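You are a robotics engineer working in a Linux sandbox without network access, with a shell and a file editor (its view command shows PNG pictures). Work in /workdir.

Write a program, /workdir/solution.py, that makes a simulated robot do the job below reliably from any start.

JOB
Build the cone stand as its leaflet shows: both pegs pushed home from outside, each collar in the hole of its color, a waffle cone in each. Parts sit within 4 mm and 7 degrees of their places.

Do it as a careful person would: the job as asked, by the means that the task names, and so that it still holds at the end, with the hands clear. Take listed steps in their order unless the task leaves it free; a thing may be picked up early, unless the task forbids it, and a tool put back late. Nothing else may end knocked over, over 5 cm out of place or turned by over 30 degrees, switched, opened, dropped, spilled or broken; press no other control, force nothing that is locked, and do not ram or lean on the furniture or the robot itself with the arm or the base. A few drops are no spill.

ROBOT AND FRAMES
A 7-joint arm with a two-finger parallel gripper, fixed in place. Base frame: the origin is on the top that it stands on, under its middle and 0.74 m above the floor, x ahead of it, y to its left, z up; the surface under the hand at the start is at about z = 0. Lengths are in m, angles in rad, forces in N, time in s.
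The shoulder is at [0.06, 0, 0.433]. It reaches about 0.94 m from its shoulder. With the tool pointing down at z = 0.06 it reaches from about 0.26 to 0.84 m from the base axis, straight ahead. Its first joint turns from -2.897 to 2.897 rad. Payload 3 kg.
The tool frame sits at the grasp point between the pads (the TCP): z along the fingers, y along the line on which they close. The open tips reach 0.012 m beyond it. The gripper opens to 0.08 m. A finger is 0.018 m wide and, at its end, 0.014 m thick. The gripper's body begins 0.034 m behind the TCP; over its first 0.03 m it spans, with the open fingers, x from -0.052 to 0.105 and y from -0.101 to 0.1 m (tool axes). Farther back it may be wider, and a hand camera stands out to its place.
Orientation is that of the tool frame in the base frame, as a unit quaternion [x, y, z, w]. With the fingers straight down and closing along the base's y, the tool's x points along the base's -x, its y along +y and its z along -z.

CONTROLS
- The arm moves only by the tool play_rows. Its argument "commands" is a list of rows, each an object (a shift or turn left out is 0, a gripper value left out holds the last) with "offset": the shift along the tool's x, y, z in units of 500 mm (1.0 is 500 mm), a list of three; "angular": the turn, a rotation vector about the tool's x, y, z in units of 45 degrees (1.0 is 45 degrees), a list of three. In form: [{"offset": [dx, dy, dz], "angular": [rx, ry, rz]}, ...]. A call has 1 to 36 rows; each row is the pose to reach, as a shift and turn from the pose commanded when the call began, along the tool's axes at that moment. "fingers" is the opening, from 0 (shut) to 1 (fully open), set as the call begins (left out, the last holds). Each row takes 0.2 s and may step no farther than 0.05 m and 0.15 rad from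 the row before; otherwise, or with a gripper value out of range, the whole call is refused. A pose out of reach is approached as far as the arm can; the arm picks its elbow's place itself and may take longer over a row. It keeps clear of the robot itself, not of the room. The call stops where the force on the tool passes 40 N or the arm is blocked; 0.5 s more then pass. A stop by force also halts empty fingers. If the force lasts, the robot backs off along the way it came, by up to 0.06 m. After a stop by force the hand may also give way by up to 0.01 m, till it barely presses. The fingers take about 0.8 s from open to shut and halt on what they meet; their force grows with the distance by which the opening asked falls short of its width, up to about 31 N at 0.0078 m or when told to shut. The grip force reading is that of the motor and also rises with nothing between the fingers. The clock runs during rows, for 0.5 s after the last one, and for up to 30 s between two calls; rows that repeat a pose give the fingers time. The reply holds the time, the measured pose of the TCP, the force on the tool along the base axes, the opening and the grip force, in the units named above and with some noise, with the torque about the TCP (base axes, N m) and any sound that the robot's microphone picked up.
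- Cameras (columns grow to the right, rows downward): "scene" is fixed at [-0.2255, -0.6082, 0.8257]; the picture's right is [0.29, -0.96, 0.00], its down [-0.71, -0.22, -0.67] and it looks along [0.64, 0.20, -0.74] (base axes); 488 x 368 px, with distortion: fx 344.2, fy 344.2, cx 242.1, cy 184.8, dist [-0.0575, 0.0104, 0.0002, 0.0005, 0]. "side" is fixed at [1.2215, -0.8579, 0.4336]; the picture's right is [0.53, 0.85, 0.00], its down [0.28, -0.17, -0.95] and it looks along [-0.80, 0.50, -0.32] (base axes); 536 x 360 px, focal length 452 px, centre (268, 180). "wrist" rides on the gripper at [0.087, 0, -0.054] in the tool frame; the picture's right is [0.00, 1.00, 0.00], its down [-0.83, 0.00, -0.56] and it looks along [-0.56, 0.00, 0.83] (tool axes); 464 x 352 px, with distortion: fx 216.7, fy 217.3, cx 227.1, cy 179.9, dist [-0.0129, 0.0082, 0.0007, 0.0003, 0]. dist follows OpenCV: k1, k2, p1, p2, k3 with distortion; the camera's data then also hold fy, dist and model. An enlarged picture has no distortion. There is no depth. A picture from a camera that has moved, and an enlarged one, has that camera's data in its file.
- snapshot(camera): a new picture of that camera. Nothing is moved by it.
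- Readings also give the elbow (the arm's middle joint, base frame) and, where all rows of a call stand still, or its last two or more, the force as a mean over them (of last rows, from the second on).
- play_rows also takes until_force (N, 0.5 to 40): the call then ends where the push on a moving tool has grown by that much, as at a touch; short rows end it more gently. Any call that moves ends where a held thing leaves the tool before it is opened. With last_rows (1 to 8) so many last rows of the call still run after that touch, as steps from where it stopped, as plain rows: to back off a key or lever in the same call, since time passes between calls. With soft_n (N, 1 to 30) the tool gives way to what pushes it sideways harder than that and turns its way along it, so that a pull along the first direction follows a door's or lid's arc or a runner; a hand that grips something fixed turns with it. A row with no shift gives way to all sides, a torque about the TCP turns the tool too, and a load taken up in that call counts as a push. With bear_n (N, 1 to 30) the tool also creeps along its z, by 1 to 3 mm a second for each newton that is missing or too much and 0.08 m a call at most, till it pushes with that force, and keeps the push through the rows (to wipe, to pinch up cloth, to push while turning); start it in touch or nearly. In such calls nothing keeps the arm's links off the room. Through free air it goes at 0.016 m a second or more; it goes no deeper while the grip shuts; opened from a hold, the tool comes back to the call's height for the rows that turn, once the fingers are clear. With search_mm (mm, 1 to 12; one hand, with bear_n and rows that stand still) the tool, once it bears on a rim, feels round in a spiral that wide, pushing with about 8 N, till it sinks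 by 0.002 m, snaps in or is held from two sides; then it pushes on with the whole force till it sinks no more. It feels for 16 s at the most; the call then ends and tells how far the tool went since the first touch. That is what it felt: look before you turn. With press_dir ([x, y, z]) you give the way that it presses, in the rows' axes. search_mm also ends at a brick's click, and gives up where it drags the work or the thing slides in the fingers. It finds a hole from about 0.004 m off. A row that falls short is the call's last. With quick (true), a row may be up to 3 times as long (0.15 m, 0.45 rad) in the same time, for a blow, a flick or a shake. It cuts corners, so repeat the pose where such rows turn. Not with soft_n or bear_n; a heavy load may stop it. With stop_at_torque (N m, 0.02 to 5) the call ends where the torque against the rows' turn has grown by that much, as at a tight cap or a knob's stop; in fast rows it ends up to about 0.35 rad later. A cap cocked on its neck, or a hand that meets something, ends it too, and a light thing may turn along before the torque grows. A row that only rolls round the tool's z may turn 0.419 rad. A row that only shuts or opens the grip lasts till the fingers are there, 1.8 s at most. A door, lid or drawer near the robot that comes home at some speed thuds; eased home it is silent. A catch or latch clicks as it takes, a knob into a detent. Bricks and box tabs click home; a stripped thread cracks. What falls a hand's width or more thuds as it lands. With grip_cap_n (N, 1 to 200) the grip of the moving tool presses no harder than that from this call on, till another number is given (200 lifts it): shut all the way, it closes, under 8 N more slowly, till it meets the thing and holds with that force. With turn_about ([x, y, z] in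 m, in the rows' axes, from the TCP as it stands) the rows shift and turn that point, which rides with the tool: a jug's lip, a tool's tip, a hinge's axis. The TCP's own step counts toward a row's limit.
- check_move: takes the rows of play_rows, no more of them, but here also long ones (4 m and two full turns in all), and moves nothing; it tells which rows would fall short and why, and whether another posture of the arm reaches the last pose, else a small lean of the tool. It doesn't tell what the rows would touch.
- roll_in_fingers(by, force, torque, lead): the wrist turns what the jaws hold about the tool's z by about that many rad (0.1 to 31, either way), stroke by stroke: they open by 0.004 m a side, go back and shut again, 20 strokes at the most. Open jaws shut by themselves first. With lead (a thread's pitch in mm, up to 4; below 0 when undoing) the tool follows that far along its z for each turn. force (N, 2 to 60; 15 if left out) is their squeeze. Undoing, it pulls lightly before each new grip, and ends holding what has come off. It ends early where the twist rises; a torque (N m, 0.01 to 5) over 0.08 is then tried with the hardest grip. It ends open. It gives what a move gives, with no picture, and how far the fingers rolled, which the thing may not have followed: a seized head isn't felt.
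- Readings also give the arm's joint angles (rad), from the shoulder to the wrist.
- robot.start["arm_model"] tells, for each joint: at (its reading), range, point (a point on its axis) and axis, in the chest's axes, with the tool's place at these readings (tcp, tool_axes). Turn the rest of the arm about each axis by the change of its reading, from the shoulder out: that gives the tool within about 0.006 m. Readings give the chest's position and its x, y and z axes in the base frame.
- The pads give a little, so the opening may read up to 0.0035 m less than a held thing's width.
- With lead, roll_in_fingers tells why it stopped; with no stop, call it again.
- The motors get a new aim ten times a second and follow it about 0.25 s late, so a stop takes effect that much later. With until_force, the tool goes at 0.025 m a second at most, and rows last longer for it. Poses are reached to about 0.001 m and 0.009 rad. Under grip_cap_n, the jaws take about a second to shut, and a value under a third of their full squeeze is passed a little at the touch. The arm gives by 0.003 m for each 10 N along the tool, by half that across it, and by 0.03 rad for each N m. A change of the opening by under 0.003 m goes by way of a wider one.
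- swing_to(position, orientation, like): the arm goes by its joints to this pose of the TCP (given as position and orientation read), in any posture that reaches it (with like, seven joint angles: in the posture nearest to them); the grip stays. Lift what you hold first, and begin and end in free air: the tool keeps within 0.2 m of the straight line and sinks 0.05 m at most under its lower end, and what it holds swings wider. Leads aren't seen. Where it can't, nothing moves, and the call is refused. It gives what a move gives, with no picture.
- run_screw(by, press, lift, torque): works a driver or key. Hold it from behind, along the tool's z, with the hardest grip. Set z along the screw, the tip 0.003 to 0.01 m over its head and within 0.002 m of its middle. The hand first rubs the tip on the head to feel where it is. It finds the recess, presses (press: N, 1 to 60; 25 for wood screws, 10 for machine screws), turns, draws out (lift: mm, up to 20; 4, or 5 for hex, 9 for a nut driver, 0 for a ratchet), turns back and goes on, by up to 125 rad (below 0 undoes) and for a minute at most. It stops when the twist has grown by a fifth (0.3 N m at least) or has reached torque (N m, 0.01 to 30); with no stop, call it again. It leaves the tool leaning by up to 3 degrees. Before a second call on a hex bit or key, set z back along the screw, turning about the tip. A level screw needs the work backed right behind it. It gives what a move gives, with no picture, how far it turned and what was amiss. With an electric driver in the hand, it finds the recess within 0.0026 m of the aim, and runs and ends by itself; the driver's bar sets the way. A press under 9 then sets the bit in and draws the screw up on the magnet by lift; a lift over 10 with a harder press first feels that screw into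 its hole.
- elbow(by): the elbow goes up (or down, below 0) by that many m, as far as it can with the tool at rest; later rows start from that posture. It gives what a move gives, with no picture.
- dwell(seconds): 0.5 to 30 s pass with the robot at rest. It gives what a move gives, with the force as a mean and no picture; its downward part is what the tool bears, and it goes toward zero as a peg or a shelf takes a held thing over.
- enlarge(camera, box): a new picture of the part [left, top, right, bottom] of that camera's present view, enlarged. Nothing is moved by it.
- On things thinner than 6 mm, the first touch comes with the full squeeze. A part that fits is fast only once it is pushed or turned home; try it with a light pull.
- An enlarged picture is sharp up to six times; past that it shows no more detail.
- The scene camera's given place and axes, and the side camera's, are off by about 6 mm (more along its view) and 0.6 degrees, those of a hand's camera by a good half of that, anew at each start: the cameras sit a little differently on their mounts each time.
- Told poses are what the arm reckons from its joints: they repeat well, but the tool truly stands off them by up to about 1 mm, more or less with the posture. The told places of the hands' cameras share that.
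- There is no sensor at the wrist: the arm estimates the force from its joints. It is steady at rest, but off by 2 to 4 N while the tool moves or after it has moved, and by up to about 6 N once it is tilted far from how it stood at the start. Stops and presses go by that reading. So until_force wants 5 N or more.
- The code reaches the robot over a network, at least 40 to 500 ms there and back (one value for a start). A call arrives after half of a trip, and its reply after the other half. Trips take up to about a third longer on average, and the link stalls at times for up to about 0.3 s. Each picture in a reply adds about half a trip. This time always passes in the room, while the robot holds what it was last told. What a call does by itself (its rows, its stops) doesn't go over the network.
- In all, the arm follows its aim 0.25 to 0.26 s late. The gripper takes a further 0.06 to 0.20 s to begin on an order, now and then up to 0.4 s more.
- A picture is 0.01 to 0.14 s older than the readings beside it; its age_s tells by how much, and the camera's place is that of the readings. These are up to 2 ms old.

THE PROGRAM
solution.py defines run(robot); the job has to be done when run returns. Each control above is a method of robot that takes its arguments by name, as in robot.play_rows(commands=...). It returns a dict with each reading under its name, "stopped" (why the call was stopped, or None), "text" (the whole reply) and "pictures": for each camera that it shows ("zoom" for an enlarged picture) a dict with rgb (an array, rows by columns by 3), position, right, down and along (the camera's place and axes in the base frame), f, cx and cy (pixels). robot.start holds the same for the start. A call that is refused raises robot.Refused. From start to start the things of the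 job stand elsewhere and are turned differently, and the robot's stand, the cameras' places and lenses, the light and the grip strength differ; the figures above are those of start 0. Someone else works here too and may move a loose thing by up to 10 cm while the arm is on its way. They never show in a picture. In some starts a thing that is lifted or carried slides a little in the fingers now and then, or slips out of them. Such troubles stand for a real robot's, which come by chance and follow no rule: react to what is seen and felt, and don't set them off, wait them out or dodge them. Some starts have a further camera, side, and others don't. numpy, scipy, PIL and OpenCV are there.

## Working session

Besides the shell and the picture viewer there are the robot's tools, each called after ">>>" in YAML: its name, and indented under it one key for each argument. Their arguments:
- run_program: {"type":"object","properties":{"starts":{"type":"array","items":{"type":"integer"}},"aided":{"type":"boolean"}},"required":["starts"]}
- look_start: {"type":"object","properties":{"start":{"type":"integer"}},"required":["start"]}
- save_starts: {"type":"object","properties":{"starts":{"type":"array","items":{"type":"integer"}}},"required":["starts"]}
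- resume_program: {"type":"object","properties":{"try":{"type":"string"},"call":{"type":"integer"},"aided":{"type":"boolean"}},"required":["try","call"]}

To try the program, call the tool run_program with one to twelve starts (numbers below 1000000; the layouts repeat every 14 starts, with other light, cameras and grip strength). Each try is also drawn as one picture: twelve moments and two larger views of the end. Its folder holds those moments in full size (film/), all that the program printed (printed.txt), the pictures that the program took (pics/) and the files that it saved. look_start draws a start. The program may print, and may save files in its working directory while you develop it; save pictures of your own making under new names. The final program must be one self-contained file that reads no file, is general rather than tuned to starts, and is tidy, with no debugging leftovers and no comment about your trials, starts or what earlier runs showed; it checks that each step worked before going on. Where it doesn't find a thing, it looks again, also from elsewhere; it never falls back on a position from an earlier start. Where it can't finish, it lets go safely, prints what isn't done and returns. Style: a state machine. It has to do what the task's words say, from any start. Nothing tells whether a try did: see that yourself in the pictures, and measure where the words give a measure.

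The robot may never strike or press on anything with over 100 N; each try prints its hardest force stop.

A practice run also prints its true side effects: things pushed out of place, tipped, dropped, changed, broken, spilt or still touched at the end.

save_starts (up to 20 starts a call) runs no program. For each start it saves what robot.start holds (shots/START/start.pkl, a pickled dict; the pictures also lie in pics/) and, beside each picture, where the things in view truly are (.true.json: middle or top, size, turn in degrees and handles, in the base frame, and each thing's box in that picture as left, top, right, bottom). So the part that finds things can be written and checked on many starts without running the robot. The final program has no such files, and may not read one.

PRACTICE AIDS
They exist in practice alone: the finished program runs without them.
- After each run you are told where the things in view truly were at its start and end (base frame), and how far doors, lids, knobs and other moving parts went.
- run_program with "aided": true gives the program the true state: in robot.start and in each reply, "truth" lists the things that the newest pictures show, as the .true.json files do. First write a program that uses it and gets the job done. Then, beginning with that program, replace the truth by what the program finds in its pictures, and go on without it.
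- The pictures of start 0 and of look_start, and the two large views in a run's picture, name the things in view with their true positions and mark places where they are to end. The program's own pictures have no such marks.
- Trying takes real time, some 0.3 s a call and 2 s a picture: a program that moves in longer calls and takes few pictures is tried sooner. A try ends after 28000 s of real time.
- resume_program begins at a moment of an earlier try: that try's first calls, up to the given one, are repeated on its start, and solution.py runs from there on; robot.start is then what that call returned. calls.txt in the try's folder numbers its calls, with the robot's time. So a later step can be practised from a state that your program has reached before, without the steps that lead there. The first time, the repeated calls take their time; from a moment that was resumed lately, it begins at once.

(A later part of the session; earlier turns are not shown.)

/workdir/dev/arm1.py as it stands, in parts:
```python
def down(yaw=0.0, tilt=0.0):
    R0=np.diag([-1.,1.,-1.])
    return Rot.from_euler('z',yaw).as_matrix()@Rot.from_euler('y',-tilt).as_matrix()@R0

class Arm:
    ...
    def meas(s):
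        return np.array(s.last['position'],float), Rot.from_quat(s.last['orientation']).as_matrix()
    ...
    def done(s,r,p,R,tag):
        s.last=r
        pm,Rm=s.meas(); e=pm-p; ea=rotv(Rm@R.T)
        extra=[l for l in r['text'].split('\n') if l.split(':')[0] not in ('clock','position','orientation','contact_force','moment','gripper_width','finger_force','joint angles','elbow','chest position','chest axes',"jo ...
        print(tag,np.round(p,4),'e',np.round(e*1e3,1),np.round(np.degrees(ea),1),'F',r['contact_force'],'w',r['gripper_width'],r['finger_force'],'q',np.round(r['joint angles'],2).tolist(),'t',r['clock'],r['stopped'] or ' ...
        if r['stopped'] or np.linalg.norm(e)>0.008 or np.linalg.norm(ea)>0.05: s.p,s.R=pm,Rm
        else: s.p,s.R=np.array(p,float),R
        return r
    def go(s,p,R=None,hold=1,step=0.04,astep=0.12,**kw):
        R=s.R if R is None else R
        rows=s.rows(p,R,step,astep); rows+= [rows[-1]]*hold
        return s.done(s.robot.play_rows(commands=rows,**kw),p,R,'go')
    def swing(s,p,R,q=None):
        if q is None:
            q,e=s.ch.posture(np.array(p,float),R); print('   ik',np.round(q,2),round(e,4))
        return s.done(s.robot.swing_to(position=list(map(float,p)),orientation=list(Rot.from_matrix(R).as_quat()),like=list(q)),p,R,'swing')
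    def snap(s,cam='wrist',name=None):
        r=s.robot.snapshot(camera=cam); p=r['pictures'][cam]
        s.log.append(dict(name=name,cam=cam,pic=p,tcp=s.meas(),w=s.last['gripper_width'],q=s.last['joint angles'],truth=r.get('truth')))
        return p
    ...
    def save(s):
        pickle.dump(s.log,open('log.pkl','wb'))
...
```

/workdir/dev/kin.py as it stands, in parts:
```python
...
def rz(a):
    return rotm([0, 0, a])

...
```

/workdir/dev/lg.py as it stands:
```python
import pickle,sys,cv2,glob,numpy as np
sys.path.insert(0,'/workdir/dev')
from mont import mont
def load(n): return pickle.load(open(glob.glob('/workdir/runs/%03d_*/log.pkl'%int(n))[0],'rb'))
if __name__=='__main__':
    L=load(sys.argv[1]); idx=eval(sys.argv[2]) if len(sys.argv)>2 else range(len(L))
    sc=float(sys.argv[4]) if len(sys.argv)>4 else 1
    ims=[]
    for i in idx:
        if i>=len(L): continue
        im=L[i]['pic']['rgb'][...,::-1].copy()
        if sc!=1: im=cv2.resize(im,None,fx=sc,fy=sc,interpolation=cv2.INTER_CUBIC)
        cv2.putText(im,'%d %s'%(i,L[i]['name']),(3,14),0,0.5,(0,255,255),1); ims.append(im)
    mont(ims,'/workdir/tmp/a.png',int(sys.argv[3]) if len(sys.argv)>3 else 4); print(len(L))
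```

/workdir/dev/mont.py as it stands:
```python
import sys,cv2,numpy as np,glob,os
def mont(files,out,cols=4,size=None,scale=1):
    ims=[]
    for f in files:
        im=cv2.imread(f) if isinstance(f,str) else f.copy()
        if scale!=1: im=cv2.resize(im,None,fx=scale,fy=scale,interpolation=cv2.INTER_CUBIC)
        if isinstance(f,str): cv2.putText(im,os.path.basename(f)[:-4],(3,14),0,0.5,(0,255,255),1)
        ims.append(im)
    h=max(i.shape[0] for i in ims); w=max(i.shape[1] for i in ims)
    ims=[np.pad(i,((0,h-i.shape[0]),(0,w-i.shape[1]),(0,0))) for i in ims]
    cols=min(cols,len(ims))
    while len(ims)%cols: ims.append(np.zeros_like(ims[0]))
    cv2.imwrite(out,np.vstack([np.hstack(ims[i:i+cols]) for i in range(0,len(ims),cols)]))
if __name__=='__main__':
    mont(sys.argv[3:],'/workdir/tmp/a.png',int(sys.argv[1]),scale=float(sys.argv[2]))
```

>>> run_program:
  starts: [0]
  aided: true

```text
start 0: the program ran to its end; ended at 53 s after 30 calls; force stops 0; side effects: none; picture: runs/009_start0/film.png
truly, at the start (base frame, m): slate foot middle [0.467, -0.29, 0.012], turned 0.0 degrees; drip dish middle [0.097, -0.322, 0.021], turned 0.0 degrees; upright middle [0.057, -0.232, 0.076], turned 0.0 degrees; locking peg middle [0.059, -0.482, 0.019], turned 0.0 degrees; drip dish middle [0.097, -0.407, 0.021], turned 0.0 degrees; upright middle [0.112, -0.232, 0.076], turned 0.0 degrees; locking peg middle [0.125, -0.482, 0.019], turned 180.0 degrees; cone rack middle [0.222, -0.343, 0.022], turned 90.0 degrees; cone collar middle [0.704, -0.467, 0.019], turned 0.0 degrees; waffle cone middle [0.798, -0.467, 0.07], turned 0.0 degrees; cone collar middle [0.704, -0.383, 0.019], turned 0.0 degrees; waffle cone middle [0.798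, -0.383, 0.07], turned 0.0 degrees; cone collar middle [0.704, -0.299, 0.019], turned 0.0 degrees; waffle cone middle [0.798, -0.299, 0.07], turned 0.0 degrees; cone collar middle [0.704, -0.215, 0.019], turned 0.0 degrees; waffle cone middle [0.798, -0.215, 0.07], turned 0.0 degrees
truly, at the end (base frame, m): slate foot middle [0.467, -0.29, 0.012], turned 0.0 degrees; drip dish middle [0.404, -0.291, 0.031], turned 0.0 degrees; upright middle [0.057, -0.232, 0.076], turned 0.0 degrees; locking peg middle [0.059, -0.482, 0.019], turned 0.0 degrees; drip dish middle [0.529, -0.291, 0.027], turned 0.0 degrees; upright middle [0.112, -0.232, 0.076], turned 0.0 degrees; locking peg middle [0.125, -0.482, 0.019], turned 180.0 degrees; cone rack middle [0.222, -0.343, 0.022], turned 90.0 degrees; cone collar middle [0.704, -0.467, 0.019], turned 0.0 degrees; waffle cone middle [0.798, -0.467, 0.07], turned 0.0 degrees; cone collar middle [0.704, -0.383, 0.019], turned 0.0 degrees; waffle cone middle [0.798, -0.383, 0.07], turned 0.0 degrees; cone collar middle [0.704, -0.299, 0.019], turned 0.0 degrees; waffle cone middle [0.798, -0.299, 0.07], turned 0.0 degrees; cone collar middle [0.704, -0.215, 0.019], turned 0.0 degrees; waffle cone middle [0.798, -0.215, 0.07], turned 0.0 degrees
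  -0. ] F [-0.9, -2.0, -0.1] w 0.0754 0.2 q [-0.53, 0.39, -0.02, 2.22, 0.01, 0.53, -0.56] t 28.6  
   ik [-1.36 -0.1  -0.3   2.96 -0.12  0.27 -3.12] 0.0008
swing [ 0.042 -0.322  0.2  ] e [-0.4 -0.4  0. ] [ 0.2  0.2 -0.2] F [-1.1, 0.0, 0.0] w 0.0754 0.0 q [-1.25, -0.1, -0.43, 2.96, -0.17, 0.28, -3.08] t 33.1  
go [ 0.042 -0.322  0.073] e [-0.1 -0.2 -0.2] [ 0.2 -0.  -0.2] F [-1.1, -1.1, -1.1] w 0.0204 0.0 q [-1.65, 0.49, 0.06, 2.83, 0.16, -0.18, -3.32] t 35.0  ['mean force: [-1.16, -1.1, -1.47]']
go [ 0.042 -0.322  0.033] e [0.1 0.2 0. ] [ 0.2 -0.  -0.2] F [-1.7, -1.2, -1.3] w 0.0204 0.1 q [-1.66, 0.66, 0.06, 2.75, 0.13, -0.27, -3.31] t 36.6  
grip [ 0.042 -0.322  0.033] e [0.  0.2 0.1] [ 0.2 -0.  -0.2] F [-1.7, -1.3, -0.9] w 0.0024 31.0 q [-1.66, 0.66, 0.06, 2.75, 0.13, -0.27, -3.31] t 38.8  ['mean force: [-1.68, -1.28, -0.95]']
go [ 0.042 -0.322  0.063] e [0.4 0.4 0.2] [ 0.1  0.1 -0.2] F [-1.7, -0.8, -1.6] w 0.0024 31.1 q [-1.64, 0.54, 0.04, 2.81, 0.12, -0.2, -3.29] t 40.2  
go [ 0.042 -0.322  0.2  ] e [0.  0.4 0. ] [ 0.1  0.1 -0.2] F [-0.4, -2.3, -1.1] w 0.0024 31.2 q [-1.52, -0.09, -0.12, 2.96, -0.05, 0.27, -3.16] t 41.9  
   ik [-0.94  0.1   0.15  2.69 -0.05  0.35 -2.32] 0.0005
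swing [ 0.35 -0.29  0.2 ] e [ 0.2 -0.3  0. ] [0.  0.2 0.2] F [-1.3, -0.4, -0.6] w 0.0024 30.8 q [-0.93, 0.1, 0.13, 2.69, -0.04, 0.35, -2.33] t 44.4  
go [ 0.35  -0.29   0.069] e [-0.3 -0.1 -0.3] [0.  0.2 0.2] F [-1.3, -1.4, -2.1] w 0.0024 30.8 q [-0.83, 0.55, 0.0, 2.58, -0.18, 0.01, -2.22] t 46.4  ['mean force: [-1.24, -1.52, -2.6]']
go [ 0.35  -0.29   0.035] e [ 0.1  0.  12.1] [0.  0.2 0.2] F [-1.0, -1.8, -1.3] w 0.0024 31.1 q [-0.81, 0.63, -0.01, 2.54, -0.19, -0.03, -2.21] t 49.1 stopped in row 8: the force on the tool changed by as much as was asked; the commanded pose now lies on the row's line, as far along as the tool got ["stopped in row 8: the force on the tool changed by as much as was asked; the commanded pose now lies on the row's line, as far along as the tool got"]
grip [ 0.3501 -0.29    0.0471] e [0. 0. 0.] [ 0.1 -0.1 -0. ] F [-0.9, -1.7, -1.7] w 0.0204 0.1 q [-0.81, 0.63, -0.01, 2.54, -0.19, -0.03, -2.21] t 51.0  ['mean force: [-0.83, -1.76, -1.56]']
go [ 0.3501 -0.29    0.2   ] e [-0.5 -0.4  0.2] [0. 0. 0.] F [0.5, -2.0, -1.5] w 0.0204 0.0 q [-0.99, 0.1, 0.19, 2.69, -0.06, 0.35, -2.32] t 52.8  
  T drip dish [0.404, -0.291, 0.031] 0.0 4 [0.016, 0.046]
  T drip dish [0.529, -0.291, 0.027] 0.0 0 [0.016, 0.038]
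  T slate foot [0.467, -0.29, 0.012] 0.0 0 [0.0, 0.024]
```

```bash
cd /workdir; grep -v '^   ik' runs/009_start0/printed.txt | cut -c1-190 | head -14; python3 dev/lg.py 9 'range(4)' 2 1.6
```

```text
go [ 0.4877 -0.1167  0.36  ] e [-0.2  0.2  0.5] [0. 0. 0.] F [-0.7, -1.9, -1.9] w 0.08 0.1 q [-0.26, -0.22, -0.01, 2.51, -0.0, 0.85, -0.26] t 1.5  
swing [ 0.35 -0.36  0.3 ] e [ 0.7  0.3 -0.1] [-0.1  0.   0. ] F [-1.3, -0.6, -0.9] w 0.08 0.1 q [-0.8, -0.05, -0.09, 2.5, -0.01, 0.68, -0.88] t 4.6  
swing [ 0.097 -0.407  0.2  ] e [ 0.2  0.3 -0.2] [-0.1 -0.1  0. ] F [-0.4, -1.0, -0.5] w 0.08 0.0 q [-1.45, 0.09, -0.03, 2.7, 0.01, 0.35, -1.49] t 6.7  
go [ 0.097 -0.407  0.073] e [-0.1  0.   0.4] [-0.1  0.   0. ] F [-0.4, -2.4, -1.0] w 0.075 0.0 q [-1.51, 0.53, 0.0, 2.59, -0.1, 0.02, -1.4] t 9.4  ['mean force: [-0.59, -2.34, -1.48]']
go [ 0.097 -0.407  0.033] e [-0.1 -0.2 -0.4] [-0.1  0.   0. ] F [-0.4, -0.9, -0.4] w 0.075 0.0 q [-1.49, 0.68, -0.01, 2.53, -0.1, -0.06, -1.4] t 11.0  
grip [ 0.097 -0.407  0.033] e [ 0.  -0.2 -0.3] [-0.1  0.   0. ] F [-0.7, -0.8, 0.1] w 0.0534 30.9 q [-1.49, 0.68, -0.01, 2.53, -0.1, -0.06, -1.4] t 13.3  ['mean force: [-0.49, -0.87, -0.18]'
go [ 0.097 -0.407  0.063] e [ 0.   0.2 -0.2] [-0.1  0.   0. ] F [-1.7, -0.7, -1.3] w 0.0534 30.8 q [-1.5, 0.57, -0.0, 2.57, -0.11, -0.01, -1.39] t 14.7  
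go [ 0.097 -0.407  0.2  ] e [0.6 0.5 0.4] [0. 0. 0.] F [-0.6, -0.3, -1.6] w 0.0534 30.5 q [-1.59, 0.09, 0.1, 2.7, -0.03, 0.35, -1.46] t 16.5  
swing [ 0.529 -0.29   0.2  ] e [ 0.3  0.2 -0.3] [-0.3 -0.1  0. ] F [-0.5, -1.1, -2.8] w 0.0534 30.8 q [-0.53, 0.39, -0.02, 2.22, 0.01, 0.53, -0.56] t 19.6  
go [ 0.529 -0.29   0.069] e [-0.4  0.1  0.2] [-0.3 -0.1  0. ] F [-0.5, 0.4, -1.9] w 0.0534 31.1 q [-0.54, 0.71, -0.01, 2.13, 0.02, 0.3, -0.57] t 21.6  ['mean force: [-0.31, 0.16, -2.37]']
go [ 0.529 -0.29   0.035] e [ 0.2 -0.6  3.9] [-0.2 -0.1  0. ] F [-0.7, -0.7, 0.3] w 0.0534 31.1 q [-0.54, 0.8, -0.01, 2.08, 0.02, 0.26, -0.57] t 24.8 stopped in row 9: the force on the tool 
grip [ 0.5292 -0.2906  0.0389] e [-0.1  0.  -0.1] [0. 0. 0.] F [-1.1, -0.8, -0.1] w 0.0754 0.1 q [-0.54, 0.8, -0.01, 2.08, 0.02, 0.26, -0.57] t 26.6  ['mean force: [-1.09, -0.69, -0.08]']
go [ 0.5292 -0.2906  0.2   ] e [0.  0.1 0. ] [-0.1  0.  -0. ] F [-0.9, -2.0, -0.1] w 0.0754 0.2 q [-0.53, 0.39, -0.02, 2.22, 0.01, 0.53, -0.56] t 28.6  
swing [ 0.042 -0.322  0.2  ] e [-0.4 -0.4  0. ] [ 0.2  0.2 -0.2] F [-1.1, 0.0, 0.0] w 0.0754 0.0 q [-1.25, -0.1, -0.43, 2.96, -0.17, 0.28, -3.08] t 33.1  
4
```

View /workdir/tmp/a.png

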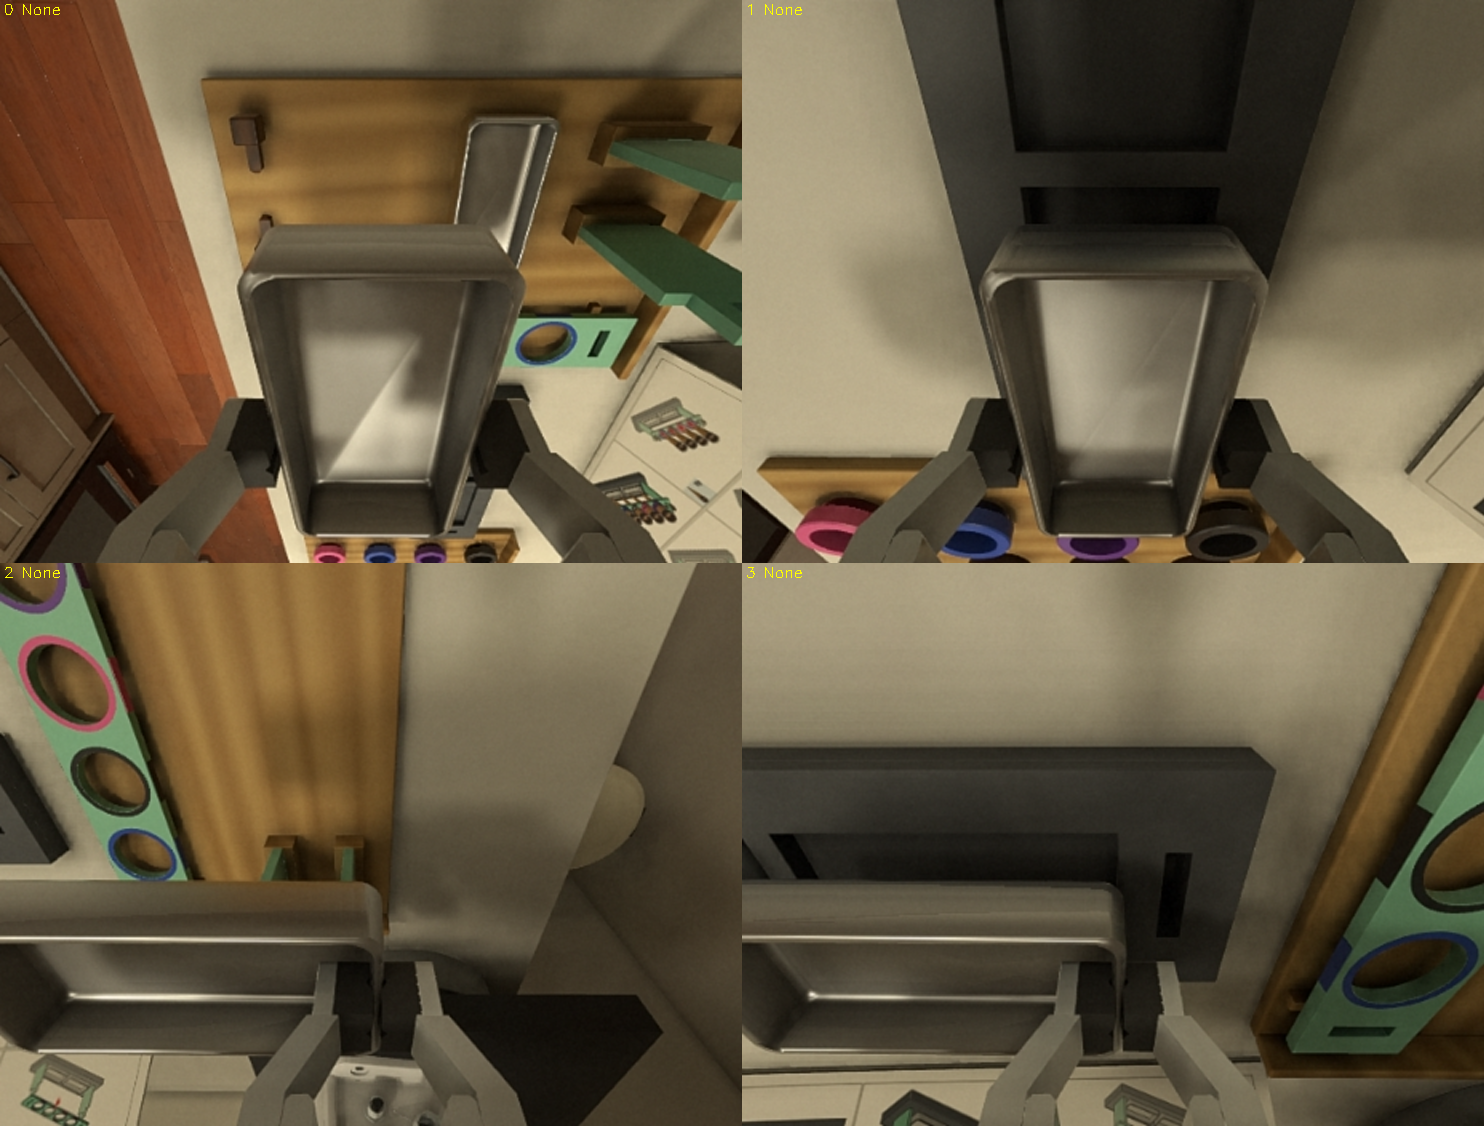

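```bash
cd /workdir; cat > dev/proto.py <<'E'
A=np.array
def things(a,cam='scene'):
    r=a.robot.snapshot(camera=cam); T={}
    for t in r['truth']: T.setdefault(t['name'],[]).append(t)
    return T
def show(T,*names):
    for n in names:
        for t in T.get(n,[]): print('  T',n,t['centre'],t['yaw'],t['tilt'],t['foot_top_z'])
def still(a,n=2,tag='still',**kw):
    r=a.robot.play_rows(commands=[dict(offset=[0,0,0])]*n,**kw)
    a.done(r,a.p,a.R,tag)
    if 'bear_n' in kw: a.p,a.R=a.meas()
    return r
def grip(a,w,n=4,**kw):
    return still(a,n,'grip',fingers=w/0.08,**kw)
def pick(a,p,R,w,up=0.2,**kw):
    p=A(p); a.swing([p[0],p[1],up],R); a.go([p[0],p[1],p[2]+0.04],R,fingers=w/0.08,hold=2); a.go(p,R,step=0.015)
    grip(a,0,6,**kw); a.go(p+[0,0,0.03],step=0.01,hold=0); a.go([p[0],p[1],up])
def put(a,p,R,w,up=0.2,f=8,over=0.004,pre=0.03,bear=10):
    p=A(p); a.swing([p[0],p[1],up],R); a.go(p+[0,0,pre],R,hold=2); a.snap(); a.go(p-[0,0,over],R,step=0.004,until_force=f,hold=0)
    if a.meas()[0][2]>p[2]+0.002:
        still(a,2,'search',bear_n=bear,search_mm=4)
    grip(a,w); a.go([a.p[0],a.p[1],up])
E
cat > dev/r.py <<'E'
def run(robot):
    a=Arm(robot)
    try:
        a.go([a.p[0],a.p[1],max(0.36,a.p[2]+0.05)])
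        T=things(a); F=T['slate foot'][0]; fc=A(F['centre']); fy=np.radians(F['yaw']); ex=rz(fy)[:,0]
        a.swing([0.35,-0.36,0.3],down(0))
        D=sorted(T['drip dish'],key=lambda t:t['centre'][1])
        d=D[0]; c=A(d['centre']); y=np.radians(d['yaw'])
        pick(a,[c[0],c[1],0.033],down(y),0.075)
        put(a,np.r_[(fc+ex*0.062)[:2],0.039],down(fy),0.075)
        d=D[1]; c=A(d['centre']); y=np.radians(d['yaw']); c=c-rz(y)[:,0]*0.055
        pick(a,[c[0],c[1],0.033],down(y+np.pi/2),0.02)
        put(a,np.r_[(fc-ex*0.117)[:2],0.039],down(fy+np.pi/2),0.02)
        show(things(a),'drip dish','slate foot')
        U=sorted(T['upright'],key=lambda t:-t['centre'][0])
        for u,sg in zip(U,(1,-1)):
            c=A(u['centre']); y=np.radians(u['yaw'])
            pick(a,[c[0],c[1],0.127],down(y+np.pi/2),0.025,up=0.27)
            a.snap()
            put(a,np.r_[(fc+sg*ex*0.14)[:2],0.124],down(fy+np.pi/2),0.025,up=0.27,f=15)
        show(things(a),'upright','slate foot')
        u=T['cone rack'][0]; c=A(u['centre']); y=np.radians(u['yaw'])
        pick(a,[c[0],c[1],0.025],down(y-np.pi/2+np.pi/2*0+np.pi/2),0.036,up=0.22)
        a.snap()
        put(a,np.r_[fc[:2],0.1145],down(fy),0.036,up=0.22,pre=0.04,f=15) if 0 else None
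    finally: a.save()
E
python3 - <<'E'
s=open('/workdir/dev/r.py').read()
s=s.replace("down(y-np.pi/2+np.pi/2*0+np.pi/2)","down(y-np.pi/2)").replace("put(a,np.r_[fc[:2],0.1145],down(fy),0.036,up=0.22,pre=0.04,f=15) if 0 else None","put(a,np.r_[fc[:2],0.1145],down(fy-np.pi/2),0.036,up=0.22,pre=0.04,f=15)\n        show(things(a),'upright','slate foot','cone rack')")
open('/workdir/dev/r.py','w').write(s)
s=open('/workdir/dev/arm1.py').read()
s=s.replace("; print('   ik',np.round(q,2),round(e,4))","").replace("'q',np.round(r['joint angles'],2).tolist(),","").replace("r['stopped'] or '',extra or '')","[x[:150] for x in extra if not x.startswith('mean force')] or '')").replace("        print(tag,","        if tag not in ('go','swing') or r['stopped'] or np.linalg.norm(e)>0.0012 or [x for x in extra if not x.startswith('mean force')]: print(tag,")
open('/workdir/dev/arm1.py','w').write(s)
E
cat dev/kin.py dev/arm1.py dev/proto.py dev/r.py > solution.py
```

```text
(no output)
```

>>> run_program:
  starts: [0]
  aided: true

```text
start 0: the program crashed; ended at 75 s after 31 calls; force stops 0; side effects: none; picture: runs/010_start0/film.png
truly, at the start (base frame, m): slate foot middle [0.467, -0.29, 0.012], turned 0.0 degrees; drip dish middle [0.097, -0.322, 0.021], turned 0.0 degrees; upright middle [0.057, -0.232, 0.076], turned 0.0 degrees; locking peg middle [0.059, -0.482, 0.019], turned 0.0 degrees; drip dish middle [0.097, -0.407, 0.021], turned 0.0 degrees; upright middle [0.112, -0.232, 0.076], turned 0.0 degrees; locking peg middle [0.125, -0.482, 0.019], turned 180.0 degrees; cone rack middle [0.222, -0.343, 0.022], turned 90.0 degrees; cone collar middle [0.704, -0.467, 0.019], turned 0.0 degrees; waffle cone middle [0.798, -0.467,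 0.07], turned 0.0 degrees; cone collar middle [0.704, -0.383, 0.019], turned 0.0 degrees; waffle cone middle [0.798, -0.383, 0.07], turned 0.0 degrees; cone collar middle [0.704, -0.299, 0.019], turned 0.0 degrees; waffle cone middle [0.798, -0.299, 0.07], turned 0.0 degrees; cone collar middle [0.704, -0.215, 0.019], turned 0.0 degrees; waffle cone middle [0.798, -0.215, 0.07], turned 0.0 degrees
truly, at the end (base frame, m): slate foot middle [0.467, -0.289, 0.012], turned 0.0 degrees; drip dish middle [0.406, -0.29, 0.027], turned 0.0 degrees; upright middle [0.057, -0.232, 0.076], turned 0.0 degrees; locking peg middle [0.059, -0.482, 0.019], turned 0.0 degrees; drip dish middle [0.556, -0.288, 0.032], turned 2.0 degrees; upright middle [0.112, -0.232, 0.076], turned 0.0 degrees; locking peg middle [0.125, -0.482, 0.019], turned 180.0 degrees; cone rack middle [0.222, -0.343, 0.022], turned 90.0 degrees; cone collar middle [0.704, -0.467, 0.019], turned 0.0 degrees; waffle cone middle [0.798, -0.467, 0.07], turned 0.0 degrees; cone collar middle [0.704, -0.383, 0.019], turned 0.0 degrees; waffle cone middle [0.798, -0.383, 0.07], turned 0.0 degrees; cone collar middle [0.704, -0.299, 0.019], turned 0.0 degrees; waffle cone middle [0.798, -0.299, 0.07], turned 0.0 degrees; cone collar middle [0.704, -0.215, 0.019], turned 0.0 degrees; waffle cone middle [0.798, -0.215, 0.07], turned 0.0 degrees
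ow's line, as far along as the tool got"]
search [ 0.5291 -0.2906  0.0421] e [-3.4  2.1 -0.7] [ 0.2 -0.5  1.6] F [1.5, -0.9, 6.9] w 0.0534 31.0 t 40.5 ['the tool went since the first touch: [-0.004, 0.0021, -0.0001]']
grip [ 0.5257 -0.2885  0.0414] e [ 0.  -0.1  0. ] [-0.   0.1  0. ] F [-2.2, -1.0, 0.2] w 0.0754 0.1 t 42.9 
go [ 0.5257 -0.2885  0.2   ] e [-3.4  1.1 -4.3] [-0.   0.1  0. ] F [-1.1, -1.1, 0.7] w 0.0754 0.1 t 44.7 
grip [ 0.042 -0.322  0.033] e [-0.1 -0.1 -0.5] [-0.2  0.1  0.1] F [-0.5, -1.8, -0.7] w 0.0024 30.7 t 54.8 
go [ 0.35  -0.29   0.035] e [ 0.1  0.2 11.6] [0.  0.2 0.2] F [-0.6, 0.4, 1.2] w 0.0024 30.9 t 66.3 ["stopped in row 8: the force on the tool changed by as much as was asked; the commanded pose now lies on the row's line, as far along as the tool got"]
search [ 0.3501 -0.2898  0.0466] e [ 1.9 -0.4 -8.1] [ 0.  -0.3  0. ] F [-0.2, -0.9, -1.0] w 0.0024 30.8 t 70.3 ['the tool went since the first touch: [0.0017, -0.0002, -0.0079]', 'stopped in row 2: it sank and bears again, or is held from two sides; the commanded pose is now the measured one']
grip [ 0.352  -0.2902  0.0385] e [0.1 0.1 0. ] [0. 0. 0.] F [0.0, -1.3, -0.9] w 0.0204 0.0 t 72.2 
  T drip dish [0.406, -0.29, 0.027] 0.0 0 [0.016, 0.038]
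  T drip dish [0.556, -0.288, 0.032] 2.0 5 [0.016, 0.048]
  T slate foot [0.467, -0.289, 0.012] 0.0 0 [0.0, 0.024]
Traceback (most recent call last):
  File "solution.py", line 169, in run
    pick(a,[c[0],c[1],0.127],down(y+np.pi/2),0.025,up=0.27)
    ~~~~^^^^^^^^^^^^^^^^^^^^^^^^^^^^^^^^^^^^^^^^^^^^^^^^^^^
  File "solution.py", line 145, in pick
    p=A(p); a.swing([p[0],p[1],up],R); a.go([p[0],p[1],p[2]+0.04],R,fingers=w/0.08,hold=2); a.go(p,R,step=0.015)
            ~~~~~~~^^^^^^^^^^^^^^^^^^
  File "solution.py", line 101, in swing
    return s.done(s.robot.swing_to(position=list(map(float,p)),orientation=list(Rot.from_matrix(R).as_quat()),like=list(q)),p,R,'swing')
                  ~~~~~~~~~~~~~~~~^^^^^^^^^^^^^^^^^^^^^^^^^^^^^^^^^^^^^^^^^^^^^^^^^^^^^^^^^^^^^^^^^^^^^^^^^^^^^^^^^^^^^^^^^
Refused: it found no way there; nothing moved
```

```bash
cd /workdir; head -8 runs/010_start0/printed.txt | cut -c1-250; cat runs/010_start0/calls.txt | cut -c1-150 | head -16
```

```text
grip [ 0.097 -0.407  0.033] e [-0.4  0.2  0. ] [0.  0.1 0. ] F [-0.9, -1.3, -0.7] w 0.0534 31.0 t 11.9 
go [ 0.529 -0.29   0.035] e [ 0.1 -0.6  7.1] [ 0.  -0.3  0.1] F [-0.5, -0.2, -2.4] w 0.0536 30.8 t 23.2 ["stopped in row 9: the force on the tool changed by as much as was asked; the commanded pose now lies on the row's line, as far along as the tool
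search [ 0.5291 -0.2906  0.0421] e [-3.4  2.1 -0.7] [ 0.2 -0.5  1.6] F [1.5, -0.9, 6.9] w 0.0534 31.0 t 40.5 ['the tool went since the first touch: [-0.004, 0.0021, -0.0001]']
grip [ 0.5257 -0.2885  0.0414] e [ 0.  -0.1  0. ] [-0.   0.1  0. ] F [-2.2, -1.0, 0.2] w 0.0754 0.1 t 42.9 
go [ 0.5257 -0.2885  0.2   ] e [-3.4  1.1 -4.3] [-0.   0.1  0. ] F [-1.1, -1.1, 0.7] w 0.0754 0.1 t 44.7 
grip [ 0.042 -0.322  0.033] e [-0.1 -0.1 -0.5] [-0.2  0.1  0.1] F [-0.5, -1.8, -0.7] w 0.0024 30.7 t 54.8 
go [ 0.35  -0.29   0.035] e [ 0.1  0.2 11.6] [0.  0.2 0.2] F [-0.6, 0.4, 1.2] w 0.0024 30.9 t 66.3 ["stopped in row 8: the force on the tool changed by as much as was asked; the commanded pose now lies on the row's line, as far along as the tool got"
search [ 0.3501 -0.2898  0.0466] e [ 1.9 -0.4 -8.1] [ 0.  -0.3  0. ] F [-0.2, -0.9, -1.0] w 0.0024 30.8 t 70.3 ['the tool went since the first touch: [0.0017, -0.0002, -0.0079]', 'stopped in row 2: it sank and bears again, or is held from two sides; 
1 1.5 s play_rows
2 1.7 s snapshot
3 3.8 s swing_to
4 5.9 s swing_to
5 7.9 s play_rows
6 9.5 s play_rows
7 11.9 s play_rows
8 13.3 s play_rows
9 15.1 s play_rows
10 18.1 s swing_to
11 20.1 s play_rows
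12 20.4 s snapshot
13 23.2 s play_rows
14 40.5 s play_rows
15 42.9 s play_rows
16 44.7 s play_rows
```

View /workdir/runs/010_start0/film.png

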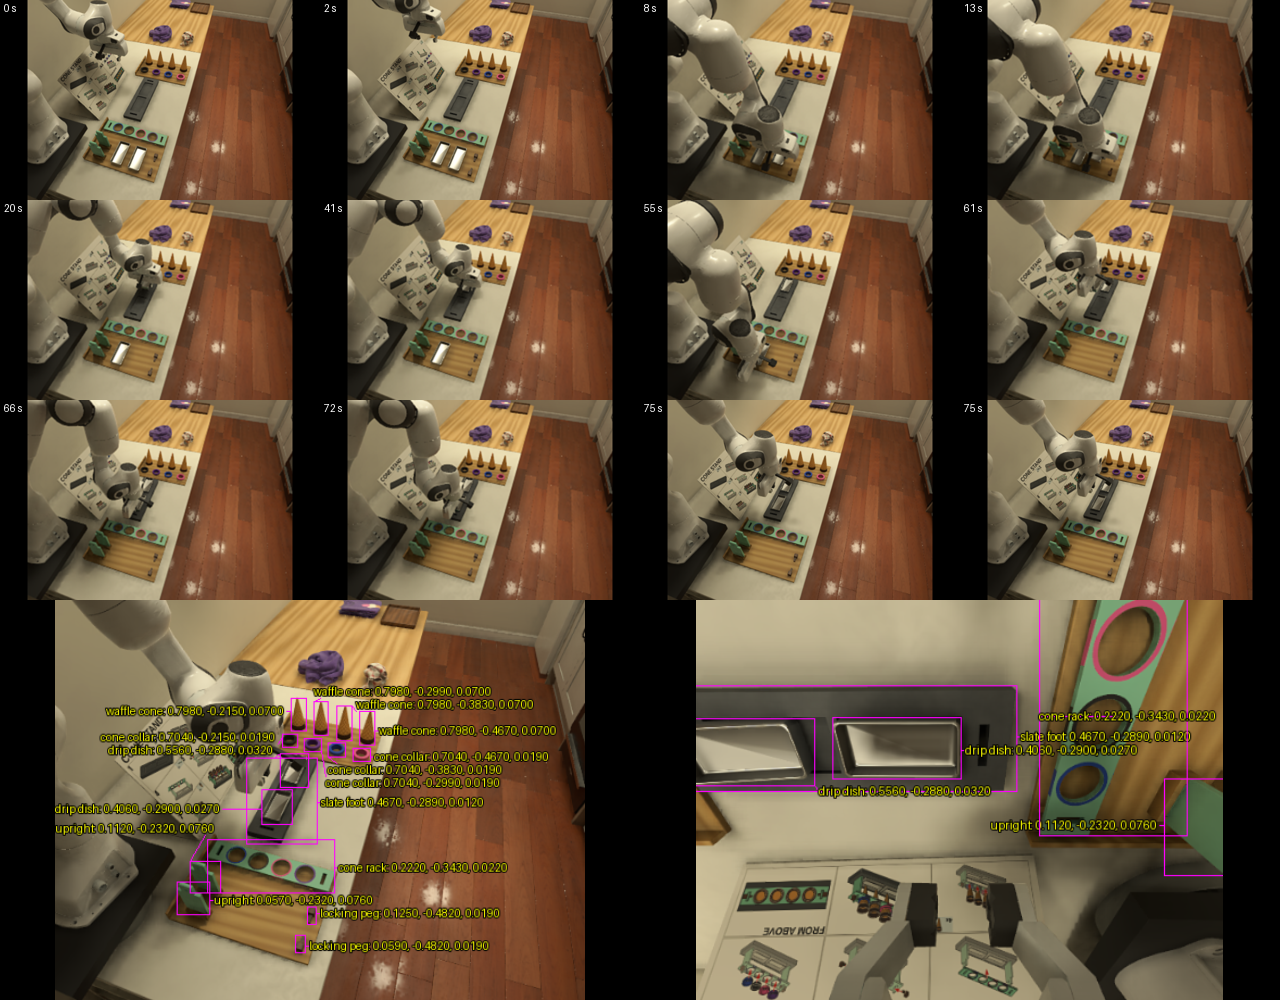

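```bash
cd /workdir; python3 - <<'E'
s=open('/workdir/dev/proto.py').read()
s=s.replace("    grip(a,w); a.go([a.p[0],a.p[1],up])","    grip(a,w); a.go(a.p+[0,0,0.03]); a.p,a.R=a.meas(); a.go([a.p[0],a.p[1],up])")
open('/workdir/dev/proto.py','w').write(s)
E
cat > dev/r.py <<'E'
def run(robot):
    a=Arm(robot)
    try:
        a.go([a.p[0],a.p[1],max(0.36,a.p[2]+0.05)])
        T=things(a); F=T['slate foot'][0]; fc=A(F['centre']); fy=np.radians(F['yaw']); ex=rz(fy)[:,0]
        a.swing([0.35,-0.36,0.3],down(0))
        D=sorted(T['drip dish'],key=lambda t:t['centre'][1])
        d=D[0]; c=A(d['centre']); y=np.radians(d['yaw']); c=c+rz(y)[:,0]*0.0545
        pick(a,[c[0],c[1],0.033],down(y+np.pi/2),0.02)
        put(a,np.r_[(fc+ex*0.1165)[:2],0.039],down(fy+np.pi/2),0.02)
        d=D[1]; c=A(d['centre']); y=np.radians(d['yaw']); c=c-rz(y)[:,0]*0.0545
        pick(a,[c[0],c[1],0.033],down(y+np.pi/2),0.02)
        put(a,np.r_[(fc-ex*0.1155)[:2],0.039],down(fy+np.pi/2),0.02)
        show(things(a),'drip dish','slate foot')
        U=sorted(T['upright'],key=lambda t:-t['centre'][0])
        for u,sg in zip(U,(1,-1)):
            c=A(u['centre']); y=np.radians(u['yaw'])
            pick(a,[c[0],c[1],0.127],down(y+np.pi/2,0.35),0.025,up=0.2)
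            a.snap()
            put(a,np.r_[(fc+sg*ex*0.14)[:2],0.124],down(fy+np.pi/2,0.35),0.025,up=0.2,f=15)
        show(things(a),'upright','slate foot')
        u=T['cone rack'][0]; c=A(u['centre']); y=np.radians(u['yaw'])
        pick(a,[c[0],c[1],0.025],down(y-np.pi/2),0.036,up=0.2)
        a.snap()
        put(a,np.r_[fc[:2],0.1145],down(fy-np.pi/2),0.036,up=0.2,pre=0.04,f=15)
        show(things(a),'upright','slate foot','cone rack')
    finally: a.save()
E
cat dev/kin.py dev/arm1.py dev/proto.py dev/r.py > solution.py
```

```text
(no output)
```

>>> run_program:
  starts: [0]
  aided: true

```text
start 0: the program ran to its end; ended at 136 s after 75 calls; force stops 0; side effects: none; picture: runs/011_start0/film.png
truly, at the start (base frame, m): slate foot middle [0.467, -0.29, 0.012], turned 0.0 degrees; drip dish middle [0.097, -0.322, 0.021], turned 0.0 degrees; upright middle [0.057, -0.232, 0.076], turned 0.0 degrees; locking peg middle [0.059, -0.482, 0.019], turned 0.0 degrees; drip dish middle [0.097, -0.407, 0.021], turned 0.0 degrees; upright middle [0.112, -0.232, 0.076], turned 0.0 degrees; locking peg middle [0.125, -0.482, 0.019], turned 180.0 degrees; cone rack middle [0.222, -0.343, 0.022], turned 90.0 degrees; cone collar middle [0.704, -0.467, 0.019], turned 0.0 degrees; waffle cone middle [0.798, -0.467, 0.07], turned 0.0 degrees; cone collar middle [0.704, -0.383, 0.019], turned 0.0 degrees; waffle cone middle [0.798, -0.383, 0.07], turned 0.0 degrees; cone collar middle [0.704, -0.299, 0.019], turned 0.0 degrees; waffle cone middle [0.798, -0.299, 0.07], turned 0.0 degrees; cone collar middle [0.704, -0.215, 0.019], turned 0.0 degrees; waffle cone middle [0.798, -0.215, 0.07], turned 0.0 degrees
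truly, at the end (base frame, m): slate foot middle [0.467, -0.29, 0.012], turned 0.0 degrees; drip dish middle [0.405, -0.291, 0.027], turned 0.0 degrees; upright middle [0.327, -0.29, 0.071], turned 0.0 degrees; locking peg middle [0.059, -0.482, 0.019], turned 0.0 degrees; drip dish middle [0.53, -0.289, 0.027], turned 0.0 degrees; upright middle [0.607, -0.291, 0.071], turned 0.0 degrees; locking peg middle [0.125, -0.482, 0.019], turned 180.0 degrees; cone rack middle [0.467, -0.291, 0.11], turned 0.0 degrees; cone collar middle [0.704, -0.467, 0.019], turned 0.0 degrees; waffle cone middle [0.798, -0.467, 0.07], turned 0.0 degrees; cone collar middle [0.704, -0.383, 0.019], turned 0.0 degrees; waffle cone middle [0.798, -0.383, 0.07], turned 0.0 degrees; cone collar middle [0.704, -0.299, 0.019], turned 0.0 degrees; waffle cone middle [0.798, -0.299, 0.07], turned 0.0 degrees; cone collar middle [0.704, -0.215, 0.019], turned 0.0 degrees; waffle cone middle [0.798, -0.215, 0.07], turned 0.0 degrees
8: the force on the tool changed by as much as was asked; the commanded pose now lies on the row's line, as far along as the tool got"]
search [ 0.5833 -0.2899  0.0471] e [ 2.5  1.8 -7.9] [-0.1  0.2 -0.1] F [-1.4, -1.6, 0.2] w 0.0024 31.0 t 33.2 ['the tool went since the first touch: [0.0019, 0.0021, 0.0001]', 'stopped in row 2: it sank and bears again, or is held from two sides; the commanded pose is now the measured one']
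grip [ 0.5858 -0.2881  0.0392] e [0. 0. 0.] [0. 0. 0.] F [-0.7, -1.7, -0.2] w 0.0204 0.1 t 35.2 
grip [ 0.0425 -0.322   0.033 ] e [0.3 0.1 0. ] [ 0.2 -0.   0. ] F [-0.7, -0.5, -2.4] w 0.0024 30.8 t 46.6 
go [ 0.3515 -0.29    0.035 ] e [-0.  -0.4  4.1] [ 0.   0.  -0.1] F [-0.9, 0.6, 0.5] w 0.0024 30.6 t 57.2 ["stopped in row 9: the force on the tool changed by as much as was asked; the commanded pose now lies on the row's line, as far along as the tool got"]
grip [ 0.3515 -0.2904  0.0391] e [ 0.   0.  -0.1] [0. 0. 0.] F [-0.7, 0.6, -0.4] w 0.0204 0.2 t 58.9 
  T drip dish [0.405, -0.291, 0.027] 0.0 0 [0.016, 0.038]
  T drip dish [0.53, -0.289, 0.027] 0.0 0 [0.016, 0.038]
  T slate foot [0.467, -0.29, 0.012] 0.0 0 [0.0, 0.024]
grip [ 0.112 -0.232  0.127] e [ 0.3 -0.1  0.3] [-0.2 -0.2  0.1] F [-0.3, -2.4, -1.1] w 0.0076 31.0 t 69.5 
go [ 0.607 -0.29   0.12 ] e [ 0.7 -0.2  2.5] [-0.2  0.1  0.1] F [-0.5, 1.7, 5.0] w 0.0076 30.9 t 80.2 
grip [ 0.607 -0.29   0.12 ] e [ 0.6 -0.1  2.5] [-0.2  0.1  0.1] F [-0.3, 0.8, 0.7] w 0.0246 0.0 t 82.4 
grip [ 0.057 -0.232  0.127] e [-0.3 -0.6 -0.1] [0.1 0.1 0. ] F [-0.2, -0.7, -1.6] w 0.0078 31.2 t 93.5 
go [ 0.327 -0.29   0.12 ] e [ 0.6 -0.5  1.9] [-0.  0.  0.] F [-0.6, 1.0, 4.0] w 0.0076 30.9 t 104.4 
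grip [ 0.327 -0.29   0.12 ] e [ 0.6 -0.6  1.9] [-0.  0.  0.] F [0.4, -0.3, -0.6] w 0.0246 0.1 t 106.6 
  T upright [0.327, -0.29, 0.071] 0.0 0 [0.006, 0.136]
  T upright [0.607, -0.291, 0.071] 0.0 0 [0.006, 0.136]
  T slate foot [0.467, -0.29, 0.012] 0.0 0 [0.0, 0.024]
grip [ 0.222 -0.343  0.025] e [-0.3 -0.4 -0.2] [ 0.1 -0.2  0.2] F [-1.0, -0.7, 1.1] w 0.0172 31.1 t 118.5 
go [ 0.467  -0.29    0.1105] e [ 0.8 -0.3  2.5] [-0.1 -0.2 -0.1] F [-1.3, -0.7, 3.2] w 0.0172 30.7 t 130.6 
grip [ 0.467  -0.29    0.1105] e [ 0.7 -0.3  2.5] [ 0.  -0.2 -0.1] F [-0.7, -2.2, -1.8] w 0.036 0.0 t 132.8 
  T upright [0.327, -0.29, 0.071] 0.0 0 [0.006, 0.136]
  T upright [0.607, -0.291, 0.071] 0.0 0 [0.006, 0.136]
  T slate foot [0.467, -0.29, 0.012] 0.0 0 [0.0, 0.024]
  T cone rack [0.467, -0.291, 0.11] 0.0 0 [0.106, 0.114]
```

```bash
cd /workdir; tail -3 runs/011_start0/calls.txt; cat > dev/r.py <<'E'
def run(robot):
    a=Arm(robot)
    try:
        a.swing([0.35,-0.2,0.4],down(0))
        T=things(a); F=T['slate foot'][0]; fc=A(F['centre']); fy=np.radians(F['yaw']); ex=rz(fy)[:,0]
        fc=fc+[0.0006,-0.0004,0]
        for u in T['locking peg']:
            c=A(u['centre']); y=np.radians(u['yaw']); d=rz(y)[:,0]; sg=-np.sign(d@ex)
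            g=c-d*0.013
            pick(a,[g[0],g[1],0.024],down(0),0.04,up=0.2)
            a.snap()
            home=np.r_[(fc+sg*ex*0.155)[:2],0.1285]
            pre=home+sg*ex*0.025; R=down(fy)
            a.swing([pre[0],pre[1],0.2],R); a.go(pre+[0,0,0.015],hold=1); a.go(pre,step=0.005,hold=2); a.snap()
            a.go(home-sg*ex*0.004,step=0.003,until_force=20,hold=0)
            a.snap(); still(a,3)
            grip(a,0.04); a.go(a.p+[0,0,0.07]); a.p,a.R=a.meas()
        a.swing([0.35,-0.2,0.4],down(0))
        T=things(a); show(T,'locking peg','slate foot','upright','cone rack')
        C=sorted(T['cone collar'],key=lambda t:t['centre'][1])
        for u,x in zip(C,(-0.031,0.093,-0.093,0.031)):
            c=A(u['centre'])
            pick(a,[c[0],c[1],0.0315],down(np.pi/2),0.072,up=0.2)
            put(a,np.r_[(fc+x*ex)[:2],0.1275],down(fy),0.072,up=0.2,f=15)
        a.swing([0.35,-0.2,0.4],down(0))
        T=things(a); show(T,'cone collar','waffle cone')
    finally: a.save()
E
cat dev/kin.py dev/arm1.py dev/proto.py dev/r.py > solution.py
```

```text
73 134.0 s play_rows
74 135.3 s play_rows
75 135.6 s snapshot
```

>>> resume_program:
  try: "011_start0"
  call: 74
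  aided: true

```text
start 0: the program ran to its end; ended at 303 s after 90 calls; force stops 7, the hardest at 59 N; side effects: cones cone broken; cones cone broken; picture: runs/012_start0/film.png
truly, at the start (base frame, m): slate foot middle [0.467, -0.29, 0.012], turned 0.0 degrees; drip dish middle [0.097, -0.322, 0.021], turned 0.0 degrees; upright middle [0.057, -0.232, 0.076], turned 0.0 degrees; locking peg middle [0.059, -0.482, 0.019], turned 0.0 degrees; drip dish middle [0.097, -0.407, 0.021], turned 0.0 degrees; upright middle [0.112, -0.232, 0.076], turned 0.0 degrees; locking peg middle [0.125, -0.482, 0.019], turned 180.0 degrees; cone rack middle [0.222, -0.343, 0.022], turned 90.0 degrees; cone collar middle [0.704, -0.467, 0.019], turned 0.0 degrees; waffle cone middle [0.798, -0.467, 0.07], turned 0.0 degrees; cone collar middle [0.704, -0.383, 0.019], turned 0.0 degrees; waffle cone middle [0.798, -0.383, 0.07], turned 0.0 degrees; cone collar middle [0.704, -0.299, 0.019], turned 0.0 degrees; waffle cone middle [0.798, -0.299, 0.07], turned 0.0 degrees; cone collar middle [0.704, -0.215, 0.019], turned 0.0 degrees; waffle cone middle [0.798, -0.215, 0.07], turned 0.0 degrees
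truly, at the end (base frame, m): slate foot middle [0.467, -0.29, 0.012], turned 0.0 degrees; drip dish middle [0.405, -0.291, 0.027], turned 0.0 degrees; upright middle [0.157, -0.282, 0.075], turned -2.0 degrees; locking peg middle [0.143, -0.282, 0.126], turned 1.0 degrees; drip dish middle [0.53, -0.289, 0.027], turned 0.0 degrees; upright middle [0.433, -0.291, 0.085], turned -2.0 degrees; locking peg middle [0.435, -0.292, 0.137], turned 178.0 degrees; cone rack middle [0.29, -0.286, 0.119], turned -2.0 degrees; cone collar middle [0.705, -0.444, 0.019], turned 1.0 degrees; waffle cone middle [0.798, -0.468, 0.06], turned 0.0 degrees; cone collar middle [0.704, -0.383, 0.019], turned 0.0 degrees; waffle cone middle [0.798, -0.383, 0.07], turned 0.0 degrees; cone collar middle [0.704, -0.299, 0.019], turned 0.0 degrees; waffle cone middle [0.798, -0.299, 0.07], turned 0.0 degrees; cone collar middle [0.686, -0.229, 0.019], turned -1.0 degrees; waffle cone middle [0.785, -0.213, 0.052], turned 0.0 degrees
N']
swing [ 0.704 -0.215  0.2  ] e [0.1 0.1 0.2] [0.1 0.2 0.1] F [0.1, -0.1, -2.3] w 0.0724 0.2 t 278.7 ['stops so far: 6, the hardest at 59 N']
go [ 0.704  -0.215   0.0715] e [ 1.3  0.3 23.9] [ 0.1 -0.1  0. ] F [1.0, -0.9, 0.3] w 0.0724 0.2 t 280.4 ['stops so far: 7, the hardest at 59 N', 'stopped in row 5: the force on the tool passed its limit at 40 N (the readings are from after the stop); the commanded pose is now the measured one']
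go [ 0.704  -0.215   0.0315] e [10.3 -2.  20.9] [-0.3 -5.7  0.2] F [5.8, -1.2, 26.9] w 0.0724 0.0 t 282.4 ['stops so far: 7, the hardest at 59 N']
grip [ 0.7143 -0.217   0.0524] e [-1.2 -0.1 -3.3] [0.2 1.5 0. ] F [4.6, -1.6, 22.6] w 0.0 24.3 t 285.0 ['stops so far: 7, the hardest at 59 N']
go [ 0.704  -0.215   0.0615] e [-4.2  0.8 -9.5] [ 0.3  2.9 -0.2] F [4.1, -3.1, 12.3] w 0.0 24.6 t 286.1 ['stops so far: 7, the hardest at 59 N']
go [ 0.704 -0.215  0.2  ] e [ 1.5  0.9 -9.8] [0.2 2.8 0.1] F [-0.7, -2.1, -0.8] w 0.0 24.3 t 287.9 ['stops so far: 7, the hardest at 59 N']
swing [ 0.4986 -0.2904  0.2   ] e [ 0.3 -0.4 -0.2] [-0.1  0.  -0.1] F [-1.8, -0.8, -0.8] w 0.0 24.3 t 290.4 ['stops so far: 7, the hardest at 59 N']
go [ 0.4986 -0.2904  0.1575] e [-0.1 -0.2  0.7] [-0.1  0.1  0. ] F [-0.6, -0.6, -0.8] w 0.0 24.5 t 292.0 ['stops so far: 7, the hardest at 59 N']
go [ 0.4986 -0.2904  0.1235] e [0.2 0.1 0.1] [-0.1  0.1  0. ] F [-1.1, -0.8, -0.7] w 0.0 23.9 t 295.0 ['stops so far: 7, the hardest at 59 N']
grip [ 0.4986 -0.2904  0.1235] e [0.2 0.1 0.2] [-0.1  0.   0. ] F [-1.2, -1.2, -0.6] w 0.0716 0.1 t 297.2 ['stops so far: 7, the hardest at 59 N']
go [ 0.4986 -0.2904  0.1535] e [0.2 0.  0.6] [-0.1  0.   0. ] F [-0.7, -0.1, -0.6] w 0.0716 0.0 t 298.4 ['stops so far: 7, the hardest at 59 N']
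go [ 0.4988 -0.2904  0.2   ] e [-0.5 -0.3 -0.9] [0. 0. 0.] F [-1.2, -0.7, -1.9] w 0.0716 0.1 t 299.8 ['stops so far: 7, the hardest at 59 N']
swing [ 0.35 -0.2   0.4 ] e [0.5 0.  0.3] [-0.1 -0.1 -0.1] F [-0.8, -1.5, -0.7] w 0.0716 0.0 t 302.2 ['stops so far: 7, the hardest at 59 N']
  T cone collar [0.705, -0.444, 0.019] 1.0 0 [0.01, 0.028]
  T cone collar [0.704, -0.383, 0.019] 0.0 0 [0.01, 0.028]
  T cone collar [0.704, -0.299, 0.019] 0.0 0 [0.01, 0.028]
  T cone collar [0.686, -0.229, 0.019] -1.0 0 [0.01, 0.028]
  T waffle cone [0.798, -0.468, 0.06] 0.0 1 [0.0, 0.12]
  T waffle cone [0.798, -0.383, 0.07] 0.0 0 [0.01, 0.13]
  T waffle cone [0.798, -0.299, 0.07] 0.0 0 [0.01, 0.13]
  T waffle cone [0.785, -0.213, 0.052] 0.0 1 [-0.009, 0.112]
```

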